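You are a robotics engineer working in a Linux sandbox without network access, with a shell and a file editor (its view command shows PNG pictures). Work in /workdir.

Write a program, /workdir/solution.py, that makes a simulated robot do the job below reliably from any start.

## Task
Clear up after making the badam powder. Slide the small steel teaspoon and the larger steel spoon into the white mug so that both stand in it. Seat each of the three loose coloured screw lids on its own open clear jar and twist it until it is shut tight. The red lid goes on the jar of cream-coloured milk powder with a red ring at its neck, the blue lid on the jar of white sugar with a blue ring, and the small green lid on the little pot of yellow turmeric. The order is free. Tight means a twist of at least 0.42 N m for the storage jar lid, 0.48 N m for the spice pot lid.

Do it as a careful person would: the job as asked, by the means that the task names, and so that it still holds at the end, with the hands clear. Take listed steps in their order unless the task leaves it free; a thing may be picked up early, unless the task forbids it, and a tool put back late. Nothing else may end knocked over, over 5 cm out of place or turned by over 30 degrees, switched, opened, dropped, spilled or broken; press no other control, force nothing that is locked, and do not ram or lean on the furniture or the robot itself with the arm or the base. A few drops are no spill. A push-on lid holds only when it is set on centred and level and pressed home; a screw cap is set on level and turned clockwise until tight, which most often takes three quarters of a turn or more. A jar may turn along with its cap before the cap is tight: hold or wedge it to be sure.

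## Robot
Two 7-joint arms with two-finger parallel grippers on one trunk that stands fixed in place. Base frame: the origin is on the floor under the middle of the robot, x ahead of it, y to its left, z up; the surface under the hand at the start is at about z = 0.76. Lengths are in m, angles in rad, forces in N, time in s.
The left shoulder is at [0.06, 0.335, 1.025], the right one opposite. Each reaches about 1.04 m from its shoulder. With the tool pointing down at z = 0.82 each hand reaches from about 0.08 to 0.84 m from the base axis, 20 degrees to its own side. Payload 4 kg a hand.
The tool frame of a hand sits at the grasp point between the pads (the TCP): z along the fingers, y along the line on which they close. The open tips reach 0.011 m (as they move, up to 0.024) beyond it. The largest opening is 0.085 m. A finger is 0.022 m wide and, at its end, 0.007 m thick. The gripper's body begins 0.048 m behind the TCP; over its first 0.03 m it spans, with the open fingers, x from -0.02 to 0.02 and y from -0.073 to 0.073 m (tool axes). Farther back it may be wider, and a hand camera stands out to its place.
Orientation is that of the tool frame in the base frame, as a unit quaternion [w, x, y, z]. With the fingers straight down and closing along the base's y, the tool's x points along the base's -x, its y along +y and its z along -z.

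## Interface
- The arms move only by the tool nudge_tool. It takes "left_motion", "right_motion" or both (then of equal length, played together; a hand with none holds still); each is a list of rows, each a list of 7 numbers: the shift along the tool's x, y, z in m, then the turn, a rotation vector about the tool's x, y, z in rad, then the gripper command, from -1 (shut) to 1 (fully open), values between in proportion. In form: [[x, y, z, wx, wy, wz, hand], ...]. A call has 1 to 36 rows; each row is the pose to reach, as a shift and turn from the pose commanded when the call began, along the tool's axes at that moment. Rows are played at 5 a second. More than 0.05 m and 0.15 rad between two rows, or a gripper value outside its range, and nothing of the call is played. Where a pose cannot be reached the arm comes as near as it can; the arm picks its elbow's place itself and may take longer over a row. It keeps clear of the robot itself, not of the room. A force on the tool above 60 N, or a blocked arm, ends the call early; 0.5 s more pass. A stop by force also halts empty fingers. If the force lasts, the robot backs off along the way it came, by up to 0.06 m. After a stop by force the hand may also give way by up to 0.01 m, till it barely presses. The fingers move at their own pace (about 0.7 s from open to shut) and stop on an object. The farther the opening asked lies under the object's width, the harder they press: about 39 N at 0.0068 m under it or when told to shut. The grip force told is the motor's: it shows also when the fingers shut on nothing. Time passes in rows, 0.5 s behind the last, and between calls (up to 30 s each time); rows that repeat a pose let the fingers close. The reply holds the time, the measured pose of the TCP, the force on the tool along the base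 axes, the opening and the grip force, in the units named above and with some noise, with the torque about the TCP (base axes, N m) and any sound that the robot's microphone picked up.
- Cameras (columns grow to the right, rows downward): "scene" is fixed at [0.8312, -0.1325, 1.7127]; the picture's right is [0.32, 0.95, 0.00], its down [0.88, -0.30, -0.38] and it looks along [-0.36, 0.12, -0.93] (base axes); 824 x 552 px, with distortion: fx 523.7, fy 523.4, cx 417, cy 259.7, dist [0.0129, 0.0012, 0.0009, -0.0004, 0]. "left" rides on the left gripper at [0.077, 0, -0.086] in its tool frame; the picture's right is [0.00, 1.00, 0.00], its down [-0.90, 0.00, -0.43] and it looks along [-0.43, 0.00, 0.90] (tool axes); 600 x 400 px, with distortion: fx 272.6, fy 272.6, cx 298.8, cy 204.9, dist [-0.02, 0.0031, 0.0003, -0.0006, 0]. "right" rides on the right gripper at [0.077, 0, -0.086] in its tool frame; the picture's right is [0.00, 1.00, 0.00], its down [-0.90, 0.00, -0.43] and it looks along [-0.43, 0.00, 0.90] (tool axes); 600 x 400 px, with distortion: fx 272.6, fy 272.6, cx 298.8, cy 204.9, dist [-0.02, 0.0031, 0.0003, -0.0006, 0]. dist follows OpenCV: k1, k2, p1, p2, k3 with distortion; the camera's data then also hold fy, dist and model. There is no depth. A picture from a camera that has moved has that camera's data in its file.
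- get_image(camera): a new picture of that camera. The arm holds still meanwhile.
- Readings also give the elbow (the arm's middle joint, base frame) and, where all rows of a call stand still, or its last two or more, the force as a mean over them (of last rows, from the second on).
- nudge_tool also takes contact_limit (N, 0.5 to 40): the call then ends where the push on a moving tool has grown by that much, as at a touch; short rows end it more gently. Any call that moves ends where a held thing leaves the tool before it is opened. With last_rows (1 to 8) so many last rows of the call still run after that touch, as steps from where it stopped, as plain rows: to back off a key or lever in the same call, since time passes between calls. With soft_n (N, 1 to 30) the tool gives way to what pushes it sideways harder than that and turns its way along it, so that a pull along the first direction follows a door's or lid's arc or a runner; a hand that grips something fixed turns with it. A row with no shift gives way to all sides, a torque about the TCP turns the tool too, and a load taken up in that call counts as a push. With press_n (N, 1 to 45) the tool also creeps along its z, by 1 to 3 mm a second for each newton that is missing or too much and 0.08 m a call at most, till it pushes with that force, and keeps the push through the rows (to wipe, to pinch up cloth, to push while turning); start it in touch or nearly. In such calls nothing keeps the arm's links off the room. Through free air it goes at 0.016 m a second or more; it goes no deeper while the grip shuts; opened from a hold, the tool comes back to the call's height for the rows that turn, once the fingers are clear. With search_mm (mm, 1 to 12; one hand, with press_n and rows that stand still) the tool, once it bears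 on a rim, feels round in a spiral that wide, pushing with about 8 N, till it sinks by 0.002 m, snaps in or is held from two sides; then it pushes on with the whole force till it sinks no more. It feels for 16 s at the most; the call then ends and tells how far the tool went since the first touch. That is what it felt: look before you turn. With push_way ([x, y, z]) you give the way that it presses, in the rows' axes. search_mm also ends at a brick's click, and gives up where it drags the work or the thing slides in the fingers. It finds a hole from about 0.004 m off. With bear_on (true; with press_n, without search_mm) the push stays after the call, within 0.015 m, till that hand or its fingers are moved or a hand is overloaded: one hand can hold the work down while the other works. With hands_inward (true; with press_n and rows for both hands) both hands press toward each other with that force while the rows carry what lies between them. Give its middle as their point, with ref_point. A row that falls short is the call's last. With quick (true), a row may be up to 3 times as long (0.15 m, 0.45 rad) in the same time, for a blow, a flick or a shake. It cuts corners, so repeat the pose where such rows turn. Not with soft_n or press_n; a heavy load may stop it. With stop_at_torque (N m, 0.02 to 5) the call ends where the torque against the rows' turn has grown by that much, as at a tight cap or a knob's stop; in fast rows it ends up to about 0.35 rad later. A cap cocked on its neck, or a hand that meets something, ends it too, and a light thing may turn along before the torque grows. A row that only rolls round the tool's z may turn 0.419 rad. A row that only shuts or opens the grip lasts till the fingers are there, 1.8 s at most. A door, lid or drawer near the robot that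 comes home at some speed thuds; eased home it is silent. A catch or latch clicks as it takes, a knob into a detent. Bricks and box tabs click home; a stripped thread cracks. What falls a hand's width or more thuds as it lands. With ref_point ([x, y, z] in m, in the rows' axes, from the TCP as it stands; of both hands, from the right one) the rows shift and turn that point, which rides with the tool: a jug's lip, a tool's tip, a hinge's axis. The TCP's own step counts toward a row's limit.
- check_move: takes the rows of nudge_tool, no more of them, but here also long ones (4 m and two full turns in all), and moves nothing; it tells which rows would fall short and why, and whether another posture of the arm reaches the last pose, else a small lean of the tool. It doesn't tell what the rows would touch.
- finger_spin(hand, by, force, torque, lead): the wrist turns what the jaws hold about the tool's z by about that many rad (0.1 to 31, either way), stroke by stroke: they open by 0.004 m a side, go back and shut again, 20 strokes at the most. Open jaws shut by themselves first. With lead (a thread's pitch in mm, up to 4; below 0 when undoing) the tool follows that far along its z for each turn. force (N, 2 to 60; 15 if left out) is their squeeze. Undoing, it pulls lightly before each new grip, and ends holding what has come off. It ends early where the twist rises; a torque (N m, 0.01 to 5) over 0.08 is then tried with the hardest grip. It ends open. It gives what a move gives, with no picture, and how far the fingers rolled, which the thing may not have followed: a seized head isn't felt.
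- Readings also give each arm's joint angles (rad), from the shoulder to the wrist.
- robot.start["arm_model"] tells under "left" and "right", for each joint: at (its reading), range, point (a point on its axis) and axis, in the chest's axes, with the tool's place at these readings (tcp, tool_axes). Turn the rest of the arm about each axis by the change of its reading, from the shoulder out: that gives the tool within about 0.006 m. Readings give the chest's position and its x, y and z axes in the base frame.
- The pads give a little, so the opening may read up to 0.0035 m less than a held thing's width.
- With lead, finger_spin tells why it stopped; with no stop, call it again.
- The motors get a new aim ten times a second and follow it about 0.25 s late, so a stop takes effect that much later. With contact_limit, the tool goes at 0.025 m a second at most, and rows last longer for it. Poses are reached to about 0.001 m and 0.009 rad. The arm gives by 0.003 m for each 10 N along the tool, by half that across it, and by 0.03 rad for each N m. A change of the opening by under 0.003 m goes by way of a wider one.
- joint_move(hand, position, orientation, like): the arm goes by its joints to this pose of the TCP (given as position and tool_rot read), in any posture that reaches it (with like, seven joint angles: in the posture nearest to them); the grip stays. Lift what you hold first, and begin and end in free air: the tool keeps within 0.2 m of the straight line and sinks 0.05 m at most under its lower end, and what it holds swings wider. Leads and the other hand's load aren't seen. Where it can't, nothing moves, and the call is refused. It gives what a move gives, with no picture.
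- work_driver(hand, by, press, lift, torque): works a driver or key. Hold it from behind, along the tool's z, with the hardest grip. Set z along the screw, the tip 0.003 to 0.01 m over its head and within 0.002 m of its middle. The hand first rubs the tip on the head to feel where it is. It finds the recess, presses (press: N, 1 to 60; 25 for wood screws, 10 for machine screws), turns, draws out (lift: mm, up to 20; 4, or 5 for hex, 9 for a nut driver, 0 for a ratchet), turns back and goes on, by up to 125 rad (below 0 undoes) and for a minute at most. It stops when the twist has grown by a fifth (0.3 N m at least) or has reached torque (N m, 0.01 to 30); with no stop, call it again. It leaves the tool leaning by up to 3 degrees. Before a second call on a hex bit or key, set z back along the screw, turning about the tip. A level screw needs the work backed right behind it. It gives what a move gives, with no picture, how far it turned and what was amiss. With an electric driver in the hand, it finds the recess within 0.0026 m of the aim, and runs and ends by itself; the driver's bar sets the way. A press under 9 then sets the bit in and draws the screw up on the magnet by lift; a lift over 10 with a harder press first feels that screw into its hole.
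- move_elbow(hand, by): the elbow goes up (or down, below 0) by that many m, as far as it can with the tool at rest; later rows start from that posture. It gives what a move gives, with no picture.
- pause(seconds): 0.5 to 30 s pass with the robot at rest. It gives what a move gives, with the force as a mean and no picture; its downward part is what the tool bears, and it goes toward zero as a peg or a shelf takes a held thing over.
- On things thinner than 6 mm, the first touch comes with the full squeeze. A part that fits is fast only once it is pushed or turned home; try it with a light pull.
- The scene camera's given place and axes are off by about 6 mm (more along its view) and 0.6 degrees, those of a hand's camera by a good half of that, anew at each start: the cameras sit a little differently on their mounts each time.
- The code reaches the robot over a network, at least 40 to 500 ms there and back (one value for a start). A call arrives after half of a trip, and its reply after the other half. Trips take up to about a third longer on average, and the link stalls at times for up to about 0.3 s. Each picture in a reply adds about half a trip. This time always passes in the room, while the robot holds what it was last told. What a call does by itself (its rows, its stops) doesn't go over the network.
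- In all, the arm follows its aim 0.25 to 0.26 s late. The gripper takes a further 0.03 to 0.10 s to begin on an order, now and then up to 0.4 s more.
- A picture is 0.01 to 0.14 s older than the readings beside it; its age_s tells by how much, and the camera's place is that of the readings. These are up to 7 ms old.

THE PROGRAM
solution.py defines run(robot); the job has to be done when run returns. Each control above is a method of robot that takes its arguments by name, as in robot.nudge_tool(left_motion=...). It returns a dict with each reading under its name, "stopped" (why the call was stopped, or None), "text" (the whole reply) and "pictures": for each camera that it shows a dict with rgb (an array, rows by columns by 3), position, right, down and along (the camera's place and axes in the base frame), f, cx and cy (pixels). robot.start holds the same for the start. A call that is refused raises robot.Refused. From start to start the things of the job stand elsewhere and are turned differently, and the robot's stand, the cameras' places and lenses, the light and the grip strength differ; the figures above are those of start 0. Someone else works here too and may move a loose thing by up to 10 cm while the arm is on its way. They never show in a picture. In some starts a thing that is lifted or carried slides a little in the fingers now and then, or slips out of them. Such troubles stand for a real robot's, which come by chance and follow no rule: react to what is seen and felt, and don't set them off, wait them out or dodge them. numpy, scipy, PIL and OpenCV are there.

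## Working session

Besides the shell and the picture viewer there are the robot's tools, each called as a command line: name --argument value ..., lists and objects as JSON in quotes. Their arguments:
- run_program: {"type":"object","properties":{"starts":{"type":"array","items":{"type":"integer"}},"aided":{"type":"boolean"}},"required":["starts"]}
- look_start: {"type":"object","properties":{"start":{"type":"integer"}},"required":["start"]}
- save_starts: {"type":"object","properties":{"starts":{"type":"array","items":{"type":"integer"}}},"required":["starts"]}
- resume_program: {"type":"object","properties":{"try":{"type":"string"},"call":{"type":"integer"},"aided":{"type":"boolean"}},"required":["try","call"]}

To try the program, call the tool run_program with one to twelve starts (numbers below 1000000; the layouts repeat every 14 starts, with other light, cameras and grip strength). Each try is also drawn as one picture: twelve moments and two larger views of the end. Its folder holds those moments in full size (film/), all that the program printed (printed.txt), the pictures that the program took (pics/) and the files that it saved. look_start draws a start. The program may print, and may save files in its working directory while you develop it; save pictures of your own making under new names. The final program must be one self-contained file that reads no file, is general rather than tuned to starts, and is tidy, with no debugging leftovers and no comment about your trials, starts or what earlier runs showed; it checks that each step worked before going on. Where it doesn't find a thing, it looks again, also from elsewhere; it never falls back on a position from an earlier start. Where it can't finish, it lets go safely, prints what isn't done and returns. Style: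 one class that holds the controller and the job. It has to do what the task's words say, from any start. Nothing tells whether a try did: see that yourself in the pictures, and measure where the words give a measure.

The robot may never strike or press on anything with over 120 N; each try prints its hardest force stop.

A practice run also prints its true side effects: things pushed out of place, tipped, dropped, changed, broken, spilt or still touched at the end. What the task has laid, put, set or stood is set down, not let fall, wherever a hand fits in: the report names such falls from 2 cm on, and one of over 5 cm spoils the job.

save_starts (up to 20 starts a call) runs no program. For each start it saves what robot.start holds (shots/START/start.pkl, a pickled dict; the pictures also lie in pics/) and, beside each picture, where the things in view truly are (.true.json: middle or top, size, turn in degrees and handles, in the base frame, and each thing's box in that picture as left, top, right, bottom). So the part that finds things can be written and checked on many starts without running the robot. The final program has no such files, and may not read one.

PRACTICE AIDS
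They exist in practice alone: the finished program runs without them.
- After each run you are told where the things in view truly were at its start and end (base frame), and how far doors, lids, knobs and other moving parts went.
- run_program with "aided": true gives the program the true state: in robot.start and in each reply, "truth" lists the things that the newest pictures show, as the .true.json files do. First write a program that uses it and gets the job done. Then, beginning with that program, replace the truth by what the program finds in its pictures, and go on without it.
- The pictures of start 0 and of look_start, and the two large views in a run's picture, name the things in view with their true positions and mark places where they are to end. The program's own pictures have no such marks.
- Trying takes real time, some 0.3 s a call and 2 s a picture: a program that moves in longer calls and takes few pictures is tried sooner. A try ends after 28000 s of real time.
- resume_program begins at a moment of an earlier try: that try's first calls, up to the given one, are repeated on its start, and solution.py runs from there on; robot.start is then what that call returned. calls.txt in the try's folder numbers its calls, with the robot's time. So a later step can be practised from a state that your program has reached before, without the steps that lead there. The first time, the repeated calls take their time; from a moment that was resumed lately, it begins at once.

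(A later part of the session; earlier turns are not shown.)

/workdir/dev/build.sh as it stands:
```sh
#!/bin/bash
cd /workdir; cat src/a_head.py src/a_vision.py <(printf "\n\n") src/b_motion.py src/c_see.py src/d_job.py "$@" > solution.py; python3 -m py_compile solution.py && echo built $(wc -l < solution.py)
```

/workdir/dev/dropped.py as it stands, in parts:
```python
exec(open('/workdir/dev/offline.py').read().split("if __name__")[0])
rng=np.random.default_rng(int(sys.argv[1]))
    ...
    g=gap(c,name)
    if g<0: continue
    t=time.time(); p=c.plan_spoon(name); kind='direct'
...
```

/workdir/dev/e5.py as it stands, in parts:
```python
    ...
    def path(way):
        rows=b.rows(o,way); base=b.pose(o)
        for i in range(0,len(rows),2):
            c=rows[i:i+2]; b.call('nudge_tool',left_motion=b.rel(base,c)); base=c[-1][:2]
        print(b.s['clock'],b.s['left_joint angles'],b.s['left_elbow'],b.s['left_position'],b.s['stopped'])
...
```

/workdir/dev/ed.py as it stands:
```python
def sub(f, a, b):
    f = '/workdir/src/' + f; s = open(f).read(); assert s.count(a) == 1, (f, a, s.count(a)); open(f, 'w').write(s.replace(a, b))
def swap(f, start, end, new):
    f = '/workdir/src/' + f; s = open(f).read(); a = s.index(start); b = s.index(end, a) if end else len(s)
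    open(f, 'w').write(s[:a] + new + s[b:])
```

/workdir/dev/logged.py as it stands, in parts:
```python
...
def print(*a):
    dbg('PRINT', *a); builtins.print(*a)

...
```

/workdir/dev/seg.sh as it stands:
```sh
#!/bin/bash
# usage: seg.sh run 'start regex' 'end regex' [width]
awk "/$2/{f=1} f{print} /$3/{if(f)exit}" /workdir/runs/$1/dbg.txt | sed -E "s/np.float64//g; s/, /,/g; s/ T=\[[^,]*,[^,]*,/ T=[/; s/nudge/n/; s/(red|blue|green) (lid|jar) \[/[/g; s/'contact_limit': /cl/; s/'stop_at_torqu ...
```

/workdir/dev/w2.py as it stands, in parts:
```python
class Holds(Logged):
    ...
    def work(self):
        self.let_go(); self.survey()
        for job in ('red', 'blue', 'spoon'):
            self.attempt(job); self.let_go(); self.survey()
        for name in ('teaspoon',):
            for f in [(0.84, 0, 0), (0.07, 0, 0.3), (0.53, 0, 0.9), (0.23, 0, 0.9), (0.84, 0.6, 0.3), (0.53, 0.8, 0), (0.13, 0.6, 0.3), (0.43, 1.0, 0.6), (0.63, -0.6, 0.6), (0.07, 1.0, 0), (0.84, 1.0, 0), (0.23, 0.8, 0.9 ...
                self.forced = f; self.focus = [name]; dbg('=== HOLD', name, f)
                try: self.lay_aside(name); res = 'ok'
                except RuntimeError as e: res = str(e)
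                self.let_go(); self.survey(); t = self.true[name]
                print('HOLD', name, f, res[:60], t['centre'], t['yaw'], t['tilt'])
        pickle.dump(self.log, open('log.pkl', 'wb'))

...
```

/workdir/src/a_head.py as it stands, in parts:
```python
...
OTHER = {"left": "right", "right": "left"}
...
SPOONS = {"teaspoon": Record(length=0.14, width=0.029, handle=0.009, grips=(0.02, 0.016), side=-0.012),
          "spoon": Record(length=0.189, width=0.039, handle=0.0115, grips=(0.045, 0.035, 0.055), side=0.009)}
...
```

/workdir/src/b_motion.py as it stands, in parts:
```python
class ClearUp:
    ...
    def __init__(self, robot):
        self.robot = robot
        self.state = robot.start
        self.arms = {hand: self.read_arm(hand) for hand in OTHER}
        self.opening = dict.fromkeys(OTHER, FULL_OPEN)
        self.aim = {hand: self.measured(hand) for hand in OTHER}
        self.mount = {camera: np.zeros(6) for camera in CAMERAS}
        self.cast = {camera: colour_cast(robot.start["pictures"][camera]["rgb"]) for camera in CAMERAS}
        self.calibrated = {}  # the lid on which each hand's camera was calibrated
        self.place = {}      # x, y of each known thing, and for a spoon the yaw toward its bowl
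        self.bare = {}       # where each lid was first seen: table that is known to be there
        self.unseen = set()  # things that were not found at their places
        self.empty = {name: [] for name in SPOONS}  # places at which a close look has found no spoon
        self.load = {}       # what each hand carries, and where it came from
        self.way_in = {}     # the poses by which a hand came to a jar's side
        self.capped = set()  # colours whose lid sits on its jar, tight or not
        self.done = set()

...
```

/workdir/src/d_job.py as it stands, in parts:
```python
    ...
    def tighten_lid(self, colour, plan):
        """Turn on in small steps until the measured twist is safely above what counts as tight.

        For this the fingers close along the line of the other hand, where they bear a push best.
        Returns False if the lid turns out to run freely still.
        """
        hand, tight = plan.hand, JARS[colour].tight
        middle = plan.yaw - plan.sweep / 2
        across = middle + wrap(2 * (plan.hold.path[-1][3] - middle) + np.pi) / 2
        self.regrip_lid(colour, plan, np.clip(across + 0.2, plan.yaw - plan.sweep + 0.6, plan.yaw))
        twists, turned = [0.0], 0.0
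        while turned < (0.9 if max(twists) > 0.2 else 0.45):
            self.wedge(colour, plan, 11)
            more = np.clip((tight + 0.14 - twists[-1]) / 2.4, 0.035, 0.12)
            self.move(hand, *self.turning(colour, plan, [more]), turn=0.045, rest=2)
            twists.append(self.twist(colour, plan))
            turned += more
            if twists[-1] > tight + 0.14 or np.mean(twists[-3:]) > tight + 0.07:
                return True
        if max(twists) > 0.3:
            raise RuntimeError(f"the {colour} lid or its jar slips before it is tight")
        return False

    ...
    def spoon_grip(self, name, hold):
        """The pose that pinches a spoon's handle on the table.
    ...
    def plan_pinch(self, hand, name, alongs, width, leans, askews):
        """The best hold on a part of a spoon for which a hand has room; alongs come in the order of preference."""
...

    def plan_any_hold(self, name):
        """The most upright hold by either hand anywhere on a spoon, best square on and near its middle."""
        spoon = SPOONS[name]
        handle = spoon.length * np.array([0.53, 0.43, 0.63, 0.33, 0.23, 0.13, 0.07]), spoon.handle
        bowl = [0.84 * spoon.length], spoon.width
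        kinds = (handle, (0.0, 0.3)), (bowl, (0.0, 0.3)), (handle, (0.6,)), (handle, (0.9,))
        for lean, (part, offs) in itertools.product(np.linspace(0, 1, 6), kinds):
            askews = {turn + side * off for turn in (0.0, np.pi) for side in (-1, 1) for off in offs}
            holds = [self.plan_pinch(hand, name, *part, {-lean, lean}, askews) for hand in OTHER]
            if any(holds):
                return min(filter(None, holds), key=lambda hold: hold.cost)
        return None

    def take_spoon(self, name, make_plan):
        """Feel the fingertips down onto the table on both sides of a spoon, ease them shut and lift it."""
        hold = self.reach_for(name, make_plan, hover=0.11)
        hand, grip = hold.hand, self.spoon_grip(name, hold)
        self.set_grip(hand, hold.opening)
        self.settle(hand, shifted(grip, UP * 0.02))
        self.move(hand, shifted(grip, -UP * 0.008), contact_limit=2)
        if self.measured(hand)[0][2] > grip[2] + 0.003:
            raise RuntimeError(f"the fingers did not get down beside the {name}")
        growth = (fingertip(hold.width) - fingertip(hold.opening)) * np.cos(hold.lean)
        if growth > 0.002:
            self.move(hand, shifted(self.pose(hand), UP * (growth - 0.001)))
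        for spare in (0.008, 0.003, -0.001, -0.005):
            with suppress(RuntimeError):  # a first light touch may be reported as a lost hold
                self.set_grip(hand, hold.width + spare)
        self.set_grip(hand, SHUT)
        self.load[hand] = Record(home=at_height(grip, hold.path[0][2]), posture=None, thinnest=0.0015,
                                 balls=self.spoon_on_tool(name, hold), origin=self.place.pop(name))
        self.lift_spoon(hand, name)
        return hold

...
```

```bash
cd /workdir; awk '/^=== HOLD/{f=1} f' runs/035_start132/dbg.txt | grep -v -E "spot |picture|darker|aside|joint . p=\[ ?0.31" | sed -E "s/np.float64//g; s/, /,/g; s/ T=\[[^]]*\]//; s/nudge/n/; s/ \| mug.*t0//; s/teaspoon //; s/ +/ /g; s/([^0-9])0\./\1./g; s/'contact_limit': /cl/; s/^\[[0-9]+\] [0-9.]+ //" | grep -v -E " o=.08[0-9]* g" | cut -c1-140 | awk '/^=== HOLD/{n++} n==3||n==4||n==5||n==8||n==10||n==12'
```

```text
=== HOLD (.53,0,.9)
joint l p=[.4535 .0192 1.0096] y=-.67 pi=-.00 F=[-.8,.4,.0] o=.0229 g=.0 dq=.00 | [.462,.017,.767] y88.0 t13
 plan {'cost': (2.35),'along': (.074),'lean': np.int64(0),'askew': (.9),'gap': (.028)} left
n l p=[.4529 .0199 .889 ] y=-.67 pi=.00 F=[.6,-.4,.3] o=.0556 g=.1 | [.462,.017,.767] y88.0 t13
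n l p=[.4609 .0218 .8005] y=-.65 pi=-.00 F=[-.2,.4,-.6] o=.0556 g=.1 | [.462,.017,.767] y88.0 t13
n l p=[.4619 .0201 .7981] y=-.65 pi=.00 F=[.3,.5,.5] o=.0556 g=.1 | [.462,.017,.767] y88.0 t13
n l p=[.4607 .0206 .7845] y=-.65 pi=.00 F=[-.4,-.2,.8] o=.0556 g=.2 {cl2} | [.46,.017,.769] y83.0 t45 stop
n l p=[.4616 .0207 .8445] y=-.65 pi=.01 F=[.2,.6,-.1] o=.0556 g=.1 | [.454,.017,.767] y84.0 t13
n l p=[.4628 .0213 .9898] y=-.65 pi=.01 F=[-.3,1.1,.0] o=.0556 g=.0 | [.454,.017,.767] y84.0 t13
joint l p=[.3089 .4532 1.0605] y=.00 pi=.25 F=[-.2,.3,.5] o=.0556 g=.2 dq=.01 | [.454,.017,.767] y84.0 t13
PRINT HOLD (.53,0,.9) the fingers did not get down beside the teaspoon [.454,.017,.767] 84.0 13
=== HOLD (.23,0,.9)
joint l p=[ .4623 -.0218 1.0105] y=-.65 pi=.00 F=[-.3,.0,-.3] o=.0556 g=.1 dq=.02 | [.454,.017,.767] y84.0 t13
 plan {'cost': (2.35),'along': (.032),'lean': np.int64(0),'askew': (.9),'gap': (.031)} left
n l p=[ .4612 -.0211 .8884] y=-.66 pi=-.00 F=[-.3,.0,.2] o=.056 g=.0 | [.454,.017,.767] y84.0 t13
n l p=[ .4524 -.0199 .7975] y=-.72 pi=.00 F=[-.3,.4,.7] o=.056 g=.1 | [.454,.017,.767] y84.0 t13
n l p=[ .4514 -.0191 .7798] y=-.72 pi=-.00 F=[.9,-.2,1.3] o=.056 g=.2 {cl2} | [.454,.017,.767] y84.0 t13 stop
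n l p=[ .4523 -.0202 .7839] y=-.72 pi=.00 F=[-.7,-1.0,.0] o=.056 g=.1 | [.454,.017,.767] y84.0 t13
n l p=[ .4524 -.0194 .7841] y=-.72 pi=.00 F=[.1,-.2,1.0] o=.0171 g=.4 | [.443,.017,.77] y99.0 t75
n l p=[ .4519 -.0199 .7842] y=-.72 pi=.00 F=[-1.1,-.5,2.0] o=.0122 g=.7 | [.438,.015,.77] y106.0 t83
n l p=[ .452 -.0199 .7842] y=-.72 pi=.00 F=[-.6,.1,2.7] o=.0068 g=.7 | [.425,.005,.768] y133.0 t134
n l p=[ .4521 -.0199 .784 ] y=-.72 pi=.00 F=[-.4,-.1,1.9] o=.0025 g=16.5 | [.426,.007,.77] y129.0 t86
n l p=[ .4521 -.0199 .784 ] y=-.72 pi=.00 F=[-.4,.2,2.5] o=.0025 g=16.4 | [.426,.007,.77] y129.0 t86
n l p=[ .4519 -.0186 .7987] y=-.72 pi=.00 F=[-.1,.3,-.6] o=.0025 g=16.3 | [.426,.008,.785] y129.0 t86 in[-37. -3. 14.]
n l p=[ .4531 -.0196 1.0098] y=-.72 pi=.00 F=[-.1,.1,-.2] o=.0025 g=17.0 | [.427,.007,.996] y129.0 t86 in[-37. -3. 14.]
joint l p=[ .4534 -.0223 1.0103] y=-1.57 pi=.00 F=[-.3,-.4,-.3] o=.0025 g=16.4 dq=.05 | [.456,.015,.997] y80.0 t86 in[-37. -3. 13.]
n l p=[ .4537 -.0215 .8319] y=-1.58 pi=-.00 F=[.1,.7,.6] o=.0025 g=16.5 | [.457,.016,.818] y80.0 t86 in[-37. -3. 14.]
n l p=[ .4535 -.0218 .784 ] y=-1.58 pi=-.00 F=[.1,.7,.8] o=.0025 g=16.4 {cl4} | [.457,.016,.771] y80.0 t86 in[-38. -3. 13.] stop
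n l p=[ .4536 -.022 .7839] y=-1.58 pi=-.00 F=[-.8,.3,-.8] o=.0226 g=.1 | [.465,.014,.767] y71.0 t13
n l p=[ .4519 -.0213 1.0122] y=-1.57 pi=.00 F=[.0,-.6,-1.2] o=.0226 g=.1 | [.465,.014,.767] y71.0 t13
--- laid [-11.6 1.6] a19
joint l p=[.3092 .4527 1.0597] y=-.00 pi=.25 F=[.2,-.1,-.2] o=.0226 g=.0 dq=.02 | [.465,.014,.767] y71.0 t13
PRINT HOLD (.23,0,.9) ok [.465,.014,.767] 71.0 13
=== HOLD (.84,.6,.3)
 plan {'cost': (.887),'along': (.118),'lean': (.6),'askew': (3.442),'gap': (.022)} right
n r p=[.4808 .0483 .8915] y=1.58 pi=.60 F=[.4,-.3,.1] o=.0583 g=.1 | [.465,.014,.767] y71.0 t13
n r p=[.4812 .0474 .8014] y=1.56 pi=.60 F=[.4,.1,-.5] o=.0583 g=.2 | [.517,.023,.767] y72.0 t5
n r p=[.4788 .047 .8014] y=1.55 pi=.60 F=[.6,.1,.1] o=.0583 g=.0 | [.517,.023,.767] y72.0 t5
n r p=[.4787 .0482 .7821] y=1.55 pi=.60 F=[.1,-.4,.4] o=.0583 g=.1 {cl2} | [.519,.023,.767] y71.0 t5 stop
n r p=[.4784 .0471 .7841] y=1.55 pi=.60 F=[.0,.4,-.1] o=.0583 g=.1 | [.519,.023,.767] y71.0 t5
n r p=[.4786 .0467 .785 ] y=1.55 pi=.60 F=[.0,-.3,2.1] o=.0372 g=.6 | [.519,.023,.767] y71.0 t5
n r p=[.4785 .0467 .7855] y=1.55 pi=.60 F=[.6,.5,4.1] o=.0317 g=1.1 | [.519,.023,.767] y71.0 t5
n r p=[.4784 .0469 .7857] y=1.55 pi=.60 F=[.9,-.3,3.5] o=.0281 g=.6 | [.519,.023,.767] y71.0 t5
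n r p=[.4782 .0469 .7859] y=1.55 pi=.60 F=[-.2,-1.3,2.6] o=.0232 g=1.1 | [.519,.023,.767] y71.0 t5
n r p=[.478 .0469 .7859] y=1.55 pi=.60 F=[-1.7,.4,5.0] o=.0003 g=22.2 | [.519,.023,.767] y71.0 t5
n r p=[.4777 .0473 .7993] y=1.55 pi=.60 F=[-.2,-.6,.1] o=.0003 g=21.8 | [.519,.023,.767] y71.0 t5 in[-38. 42. 13.]
n r p=[.4777 .0473 .7993] y=1.55 pi=.60 F=[-.3,-.7,-1.3] o=.0197 g=.1 | [.519,.023,.767] y71.0 t5
n r p=[.4774 .0235 .8325] y=1.55 pi=.60 F=[-.4,.5,.0] o=.0197 g=.1 | [.519,.023,.767] y71.0 t5
n r p=[.4769 .0222 .9938] y=1.55 pi=.60 F=[.3,.6,-.3] o=.0197 g=.0 | [.519,.023,.767] y71.0 t5
PRINT HOLD (.84,.6,.3) the fingers missed the teaspoon [.519,.023,.767] 71.0 5
=== HOLD (.43,1.0,.6)
joint l p=[ .4435 -.0092 1.0097] y=.97 pi=1.00 F=[-.1,-.7,.1] o=.0287 g=.0 dq=.03 | [.455,.017,.767] y90.0 t18
 plan {'cost': (2.698),'along': (.06),'lean': (1.0),'askew': (2.542),'gap': (.01)} left
n l p=[ .4438 -.0084 .8911] y=.97 pi=1.00 F=[.0,-.2,-.5] o=.0454 g=.0 | [.455,.017,.767] y90.0 t18
n l p=[ .4441 -.007 .7997] y=.94 pi=1.00 F=[-.7,.5,.7] o=.0454 g=.2 | [.455,.017,.767] y90.0 t18
n l p=[ .4445 -.0091 .8008] y=.93 pi=1.00 F=[.1,.3,.2] o=.0454 g=.2 | [.455,.017,.767] y90.0 t18
n l p=[ .4439 -.0086 .7809] y=.94 pi=1.01 F=[-.1,.2,1.4] o=.0454 g=.0 {cl2} | [.455,.017,.767] y90.0 t18 stop
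n l p=[ .4447 -.0089 .7819] y=.94 pi=1.01 F=[.3,-.4,3.6] o=.0171 g=1.0 | [.453,.018,.767] y88.0 t18
n l p=[ .4437 -.0093 .7822] y=.93 pi=1.01 F=[-1.2,.0,2.1] o=.0118 g=.5 | [.455,.018,.768] y78.0 t31
n l p=[ .4434 -.0088 .7822] y=.94 pi=1.01 F=[-1.0,.7,3.7] o=.0076 g=.7 | [.457,.019,.77] y71.0 t57
n l p=[ .4437 -.0088 .7822] y=.94 pi=1.00 F=[-.5,-.4,3.4] o=.0028 g=14.8 | [.459,.017,.771] y63.0 t91
n l p=[ .4437 -.0088 .7822] y=.94 pi=1.00 F=[-2.0,.7,3.5] o=.0028 g=14.3 | [.459,.017,.771] y63.0 t91
n l p=[ .4434 -.0096 .7964] y=.94 pi=1.00 F=[.0,-.8,.1] o=.0028 g=14.8 | [.459,.017,.785] y63.0 t91 in[ 7. -3. 32.]
n l p=[ .4441 -.0076 1.0132] y=.93 pi=.99 F=[-.5,1.4,-.5] o=.0028 g=14.7 | [.46,.018,1.001] y63.0 t91 in[ 6. -2. 32.]
REFUSED joint_move joint_move was refused: it found no way there; nothing moved
joint l p=[ .3886 -.0183 .9317] y=-.58 pi=-.05 F=[.6,.3,-.1] o=.0028 g=14.9 dq=.01 | [.391,-.024,.9] y-33.0 t87 in[ 7. -3. 31.]
joint l p=[ .4476 -.0255 1.0096] y=-1.57 pi=1.00 F=[-1.3,.3,-.5] o=.0028 g=15.2 dq=.03 | [.451,-.056,.998] y-80.0 t91 in[ 7. -3. 32.]
n l p=[ .4487 -.0267 .8305] y=-1.57 pi=1.01 F=[-.7,-.1,.2] o=.0028 g=15.3 | [.452,-.057,.819] y-80.0 t91 in[ 7. -3. 32.]
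n l p=[ .4479 -.0268 .7821] y=-1.57 pi=1.00 F=[.0,.7,1.1] o=.0028 g=14.9 {cl4} | [.451,-.057,.771] y-80.0 t91 in[ 7. -3. 31.] stop
n l p=[ .4478 -.0269 .7821] y=-1.57 pi=1.00 F=[-.4,.2,1.0] o=.0229 g=.1 | [.46,-.056,.767] y-70.0 t13
n l p=[ .447 -.0241 1.0108] y=-1.57 pi=1.00 F=[.8,-.8,.2] o=.0229 g=.1 | [.46,-.056,.767] y-70.0 t13
--- laid [-12.3 1.5] a-20
joint l p=[.3084 .4533 1.06 ] y=-.00 pi=.25 F=[-.1,-.1,.8] o=.0229 g=.1 dq=.02 | [.46,-.056,.767] y-70.0 t13
PRINT HOLD (.43,1.0,.6) ok [.46,-.056,.767] -70.0 13
=== HOLD (.07,1.0,0)
joint l p=[.4478 .0243 1.01 ] y=-1.57 pi=1.00 F=[-.4,-1.0,.1] o=.0259 g=.0 dq=.02 | [.447,-.057,.767] y-91.0 t0
 plan {'cost': (.1),'along': (.01),'lean': (1.0),'askew': (3.142),'gap': (.047)} left
n l p=[.4473 .024 .8926] y=-1.58 pi=1.00 F=[.5,-.6,.6] o=.0319 g=.1 | [.447,-.057,.767] y-91.0 t0
n l p=[.4482 .0244 .802 ] y=-1.59 pi=1.00 F=[-.5,-.2,.4] o=.0319 g=.0 | [.447,-.057,.767] y-91.0 t0
n l p=[.4484 .0224 .8014] y=-1.59 pi=1.00 F=[-.7,.0,.6] o=.0319 g=.0 | [.447,-.057,.767] y-91.0 t0
n l p=[.4487 .0232 .7818] y=-1.59 pi=1.00 F=[-.2,.5,1.0] o=.0319 g=.0 {cl2} | [.447,-.057,.767] y-91.0 t0 stop
n l p=[.4483 .0233 .7822] y=-1.59 pi=1.00 F=[-.6,-.1,1.8] o=.0167 g=.1 | [.447,-.057,.767] y-91.0 t0
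n l p=[.4484 .0232 .7822] y=-1.59 pi=1.00 F=[.1,-1.0,3.7] o=.0108 g=.4 | [.447,-.057,.767] y-91.0 t0
n l p=[.4481 .0232 .7823] y=-1.59 pi=1.00 F=[-.9,-.4,2.1] o=.0089 g=25.8 | [.447,-.057,.767] y-91.0 t1
n l p=[.4485 .0234 .7824] y=-1.59 pi=1.00 F=[.3,1.0,2.6] o=.0084 g=11.7 | [.447,-.057,.767] y-91.0 t1
n l p=[.4485 .0234 .7824] y=-1.59 pi=1.00 F=[-.4,1.7,3.3] o=.0084 g=11.4 | [.447,-.057,.767] y-91.0 t1
n l p=[.4475 .0219 .7969] y=-1.59 pi=1.00 F=[.2,.7,-.2] o=.0001 g=23.2 | [.448,-.062,.767] y-92.0 t13 in[20. -2. 87.] STOP stopped in row 3 
n l p=[.4475 .0219 .7969] y=-1.59 pi=1.00 F=[.6,.4,.8] o=.0201 g=.0 | [.448,-.062,.767] y-92.0 t13
n l p=[.4486 .0551 .8177] y=-1.59 pi=1.00 F=[-.4,-.5,.5] o=.0201 g=.0 | [.448,-.062,.767] y-92.0 t13
n l p=[.4479 .054 .9907] y=-1.59 pi=1.00 F=[-.3,.0,-.2] o=.0201 g=.1 | [.448,-.062,.767] y-92.0 t13
joint l p=[.3088 .4535 1.0603] y=-.00 pi=.25 F=[.7,-.5,-.8] o=.0201 g=.0 dq=.02 | [.448,-.062,.767] y-92.0 t13
PRINT HOLD (.07,1.0,0) the left hand stopped short: stopped in row 3 (left hand): t [.448,-.062,.767] -92.0 13
=== HOLD (.23,.8,.9)
joint r p=[.4427 .062 1.0102] y=-.67 pi=.80 F=[.5,-.6,.2] o=.0291 g=.0 dq=.01 | [.448,.015,.767] y-97.0 t18
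 plan {'cost': (2.35),'along': (.032),'lean': (.8),'askew': (4.042),'gap': (.035)} right
n r p=[.4413 .062 .8906] y=-.67 pi=.80 F=[.9,.7,.0] o=.0559 g=.0 | [.448,.015,.767] y-97.0 t18
n r p=[.4432 .0636 .8011] y=-.80 pi=.80 F=[-.6,-.3,-.6] o=.0559 g=.0 | [.448,.015,.767] y-97.0 t18
n r p=[.4431 .0638 .7816] y=-.81 pi=.80 F=[-.4,-.3,.8] o=.0565 g=.4 {cl2} | [.448,.015,.767] y-97.0 t18 stop
n r p=[.4431 .0639 .7838] y=-.80 pi=.80 F=[-.6,-1.3,-.5] o=.0565 g=.1 | [.448,.015,.767] y-97.0 t18
n r p=[.4428 .0636 .7848] y=-.81 pi=.80 F=[.8,1.0,.9] o=.0172 g=.0 | [.449,.013,.767] y-94.0 t12
n r p=[.4432 .0635 .7853] y=-.81 pi=.80 F=[.7,.1,2.9] o=.012 g=.9 | [.458,.013,.767] y-82.0 t16
n r p=[.4437 .0638 .7866] y=-.81 pi=.80 F=[.2,-1.0,4.2] o=.0091 g=3.4 | [.461,.014,.768] y-81.0 t25
n r p=[.4426 .0646 .7871] y=-.81 pi=.80 F=[-.9,1.0,6.5] o=.0 g=4.7 | [.462,.014,.767] y-77.0 t5
n r p=[.443 .0644 .7871] y=-.81 pi=.80 F=[-.2,.0,5.8] o=.0 g=5.1 | [.462,.014,.767] y-77.0 t5
n r p=[.4431 .0631 .7914] y=-.81 pi=.80 F=[-.8,.2,-.2] o=.0008 g=.2 | [.462,.013,.767] y-77.0 t5 in[17. 21. 52.] STOP stopped in row 3 (righ
n r p=[.443 .0633 .7915] y=-.81 pi=.80 F=[-.3,.2,-.3] o=.0205 g=.1 | [.462,.013,.767] y-77.0 t5
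n r p=[.4223 .0839 .8195] y=-.80 pi=.80 F=[-.5,-.9,-.3] o=.0205 g=.1 | [.462,.013,.767] y-77.0 t5
n r p=[.4229 .0836 .9919] y=-.81 pi=.80 F=[-.7,-.7,-.3] o=.0205 g=.0 | [.462,.013,.767] y-77.0 t5
PRINT HOLD (.23,.8,.9) the right hand stopped short: stopped in row 3 (right hand): [.462,.013,.767] -77.0 5
```

```bash
cd /workdir; dev/seg.sh 035_start132 '=== spoon spoon' 'DONE' 200 | grep -v picture | tail -22;  dev/seg.sh 035_start130 '=== spoon spoon' 'DONE' 200 | grep -v picture | tail -22
```

```text
[156] 326.3 n l p=[.378 .2306 .8919] y=-1.71 pi=.00 F=[.4,.2,-.7] T=[.04] o=.0343 g=.0 | spoon [.383,.276,.769] y81 t0 | mug [.927,.244,.767] y-78 t0
[157] 328.3 n l p=[.3748 .2301 .8031] y=-1.73 pi=.00 F=[-.9,-.5,-.1] T=[.02] o=.0343 g=.0 | spoon [.383,.276,.769] y81 t0 | mug [.927,.244,.767] y-78 t0
[158] 330.2 n l p=[.3745 .2299 .7833] y=-1.73 pi=.00 F=[-1.0,-.2,4.6] T=[-.01] o=.0343 g=.3 {cl2} | spoon [.383,.276,.769] y81 t0 | mug [.927,.244,.767] y-78 t0 stop
[159] 331.6 n l p=[.3747 .23 .7841] y=-1.73 pi=.00 F=[-1.9,2.4,6.4] T=[-.02] o=.0192 g=.3 | spoon [.383,.276,.769] y81 t0 | mug [.927,.244,.767] y-78 t0
[160] 333.9 n l p=[.3744 .2295 .7842] y=-1.72 pi=.00 F=[-2.4,.0,6.6] T=[-.01] o=.0146 g=2.0 | spoon [.383,.276,.769] y81 t0 | mug [.927,.244,.767] y-78 t0
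[161] 335.1 n l p=[.3741 .2296 .7843] y=-1.72 pi=.00 F=[-1.7,.6,6.3] T=[.01] o=.0117 g=2.5 | spoon [.382,.276,.769] y80 t0 | mug [.927,.244,.767] y-78 t0
[162] 336.2 n l p=[.3744 .2297 .7843] y=-1.72 pi=.01 F=[-1.9,-1.0,7.0] T=[.02] o=.0117 g=16.8 | spoon [.382,.276,.769] y80 t0 | mug [.927,.244,.767] y-78 t0
[163] 337.2 n l p=[.3745 .2296 .7843] y=-1.72 pi=.00 F=[-.7,-.5,6.8] T=[.02] o=.0117 g=28.8 | spoon [.382,.276,.769] y80 t0 | mug [.927,.244,.767] y-78 t0
[164] 338.5 n l p=[.375 .2286 .7974] y=-1.72 pi=.01 F=[-.6,-.6,-.4] T=[-.03] o=.0117 g=29.2 | spoon [.382,.275,.782] y80 t0 in[-47. . 15.] | mug [.927,.244,.767] y-78 t0
[165] 340.9 n l p=[.4334 .2283 1.0111] y=-1.72 pi=.01 F=[.2,.7,-.4] T=[.0] o=.0117 g=29.1 | spoon [.441,.275,.996] y81 t0 in[-47. -. 15.] | mug [.927,.244,.767] y-78 t0
[166] 346.1 joint l p=[.7679 .2615 1.0451] y=-.11 pi=.80 F=[-.2,.7,-1.0] T=[-.03] o=.0117 g=28.7 dq=.02 | spoon [.746,.264,1.0] y173 t46 in[-48. . 16.] | mug [.927,.244,.767] y-78 t0
 spot mug .13 err [-.6 .1] scores [.85 .85]
[168] 349.2 n l p=[.9596 .2462 1.0215] y=-.10 pi=1.27 F=[-.9,.8,-.1] T=[-.01] o=.0117 g=28.7 | spoon [.96,.246,.972] y173 t73 in[-47. -. 15.] | mug [.927,.244,.767] y-78 t0
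[169] 355.2 n l p=[.9464 .2514 .9048] y=-.10 pi=1.27 F=[-.6,.2,-.2] T=[-.01] o=.0117 g=28.4 {cl2} | spoon [.946,.251,.856] y174 t71 in[-47. . 14.] | mug [.927,.244,.767] y-78 t0 stop
[170] 356.6 n l p=[.9455 .2524 .9055] y=-.10 pi=1.27 F=[-.8,.7,.0] T=[.0] o=.0325 g=.2 | spoon [.955,.245,.843] y168 t56 | mug [.927,.244,.767] y-78 t0
[171] 358.0 n l p=[.9455 .2524 .9056] y=-.10 pi=1.27 F=[-.4,.3,.4] T=[.01] o=.0325 g=.0 | spoon [.955,.245,.843] y168 t56 | mug [.927,.244,.767] y-78 t0
[172] 359.4 n l p=[.9073 .2548 .9171] y=-.10 pi=1.27 F=[-.1,.5,-.7] T=[.0] o=.0325 g=.0 | spoon [.955,.245,.843] y168 t56 | mug [.927,.244,.767] y-78 t0
[173] 360.5 n l p=[.9078 .2549 .9907] y=-.10 pi=1.27 F=[.5,-.6,-.5] T=[-.02] o=.0325 g=.0 | spoon [.955,.245,.843] y168 t56 | mug [.927,.244,.767] y-78 t0
[174] 366.1 joint l p=[.3085 .4528 1.0598] y=.00 pi=.25 F=[.2,-.5,-.6] T=[-.03] o=.0325 g=.1 dq=.01 | spoon [.955,.245,.843] y168 t56 | mug [.927,.244,.767] y-78 t0
 spot mug .13 err [.5 1.4] scores [.98 .98]
 darker .5843137254901961
=== DONE spoon
=== spoon spoon
 spot mug .13 err [1.4 1.3] scores [1. 1.]
 darker None
[158] 332.3 joint l p=[.449 .1486 1.0097] y=-3.12 pi=.00 F=[-.2,.0,-.2] T=[.03] o=.0853 g=.0 dq=.04 | spoon [.5,.15,.769] y0 t0 | mug [.94,.107,.767] y147 t0
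[159] 333.7 n l p=[.4502 .1493 .9521] y=-3.13 pi=-.00 F=[.6,.2,-.3] T=[-.02] o=.0853 g=.0 | spoon [.5,.15,.769] y0 t0 | mug [.94,.107,.767] y147 t0
 spot spoon .13 err [2. .] a0 scores [.61 .58]
[161] 336.3 n l p=[.4494 .1469 .8933] y=-3.13 pi=-.00 F=[-.3,1.3,.3] T=[-.01] o=.0853 g=.0 | spoon [.5,.15,.769] y0 t0 | mug [.94,.107,.767] y147 t0
 spot spoon .13 err [ .5 -.5] a0 scores [.63 .56]
 plan {'cost': (1.018),'along': (.045),'lean': (.0),'askew': (.0),'gap': (.01)} left
[163] 338.7 n l p=[.4494 .147 .8933] y=-3.13 pi=-.00 F=[.7,-.2,-1.2] T=[-.02] o=.0343 g=.0 | spoon [.5,.15,.769] y0 t0 | mug [.94,.107,.767] y147 t0
[164] 340.6 n l p=[.451 .1499 .8017] y=3.14 pi=-.01 F=[-.4,-.1,-.2] T=[.01] o=.0343 g=.0 | spoon [.491,.229,.769] y-13 t17 | mug [.94,.107,.767] y147 t0
[165] 342.5 n l p=[.4512 .1503 .7831] y=3.14 pi=-.00 F=[-.1,.7,.6] T=[-.04] o=.0343 g=.1 {cl2} | spoon [.491,.229,.769] y-13 t17 | mug [.94,.107,.767] y147 t0 stop
[166] 343.4 n l p=[.4514 .1497 .7841] y=3.14 pi=-.01 F=[.1,-1.0,2.1] T=[.01] o=.0197 g=.3 | spoon [.491,.229,.769] y-13 t17 | mug [.94,.107,.767] y147 t0
[167] 345.0 n l p=[.4515 .1504 .784 ] y=3.14 pi=-.00 F=[.6,.3,5.7] T=[.03] o=.0144 g=.0 | spoon [.491,.229,.769] y-13 t17 | mug [.94,.107,.767] y147 t0
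[168] 346.7 n l p=[.4514 .1499 .784 ] y=3.14 pi=.00 F=[-.8,.3,4.2] T=[-.01] o=.0098 g=.9 | spoon [.491,.229,.769] y-13 t17 | mug [.94,.107,.767] y147 t0
[169] 347.6 n l p=[.4518 .1499 .784 ] y=3.14 pi=.00 F=[-1.1,.1,5.5] T=[.0] o=.0047 g=1.2 | spoon [.491,.229,.769] y-13 t17 | mug [.94,.107,.767] y147 t0
[170] 348.7 n l p=[.452 .1499 .7838] y=3.14 pi=.00 F=[.2,-.4,3.2] T=[-.02] o=.0003 g=19.8 | spoon [.491,.229,.769] y-13 t17 | mug [.94,.107,.767] y147 t0
[171] 350.1 n l p=[.4515 .1496 .7979] y=3.14 pi=.00 F=[.0,.1,.2] T=[.0] o=.0003 g=20.6 | spoon [.491,.229,.769] y-13 t17 in[-39. 79. 29.] | mug [.94,.107,.767] y147 t0
```

```bash
cd /workdir/dev; cat > /tmp/e.py <<'E'
import sys; sys.path.insert(0,'/workdir/dev')
from ed import *
H,B,C,D='a_head.py','b_motion.py','c_see.py','d_job.py'
sub(B,'''        self.load = {}  ''','''        self.tried = set()   # the holds that have been tried on the spoons
        self.load = {}  ''')
swap(D,'    def plan_any_hold(','    def take_spoon(','''    def plan_any_hold(self, name):
        """The most upright hold not yet tried, anywhere on a spoon; best square on and near its middle."""
        spoon = SPOONS[name]
        handle, bowl = spoon.length * np.array([0.53, 0.43, 0.63, 0.33, 0.23, 0.13, 0.07]), [0.84 * spoon.length]
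        kinds = ((handle, spoon.handle, (0.0, 0.3)), (bowl, spoon.width, (0.0, 0.3)),
                 (handle, spoon.handle, (0.6,)), (handle, spoon.handle, (0.9,)))
        for lean, (part, width, offs) in itertools.product(np.linspace(0, 1, 6), kinds):
            alongs = [along for along in part if (name, along, lean) not in self.tried]
            askews = {turn + side * off for turn in (0.0, np.pi) for side in (-1, 1) for off in offs}
            holds = [self.plan_pinch(hand, name, alongs, width, {lean, -lean}, askews) for hand in OTHER if alongs]
            if any(holds):
                return min(filter(None, holds), key=lambda hold: hold.cost)
        return None

''')
sub(D,'''        hand, grip = hold.hand, self.spoon_grip(name, hold)
''','''        hand, grip = hold.hand, self.spoon_grip(name, hold)
        self.tried.add((name, hold.along, abs(hold.lean)))
''')
sub(D,'''np.mean(twists[-3:]) > tight + 0.07:
''','''np.mean(twists[-3:]) > tight + 0.07:
                print(f"The {colour} lid is tight: it bore a twist of {max(twists):.2f} N m.")
''')
E
python3 /tmp/e.py; cd ..; dev/build.sh dev/logged.py; awk 'length>120' src/*.py; cd dev; sed -i 's/^    if g<0: continue/&/' dropped.py; OMP_NUM_THREADS=1 python3 dropped.py 3 100 | awk '{print $7}' | sort | uniq -c
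```

```text
built 1563
      5 NOPLAN
     52 aside
     12 direct
```

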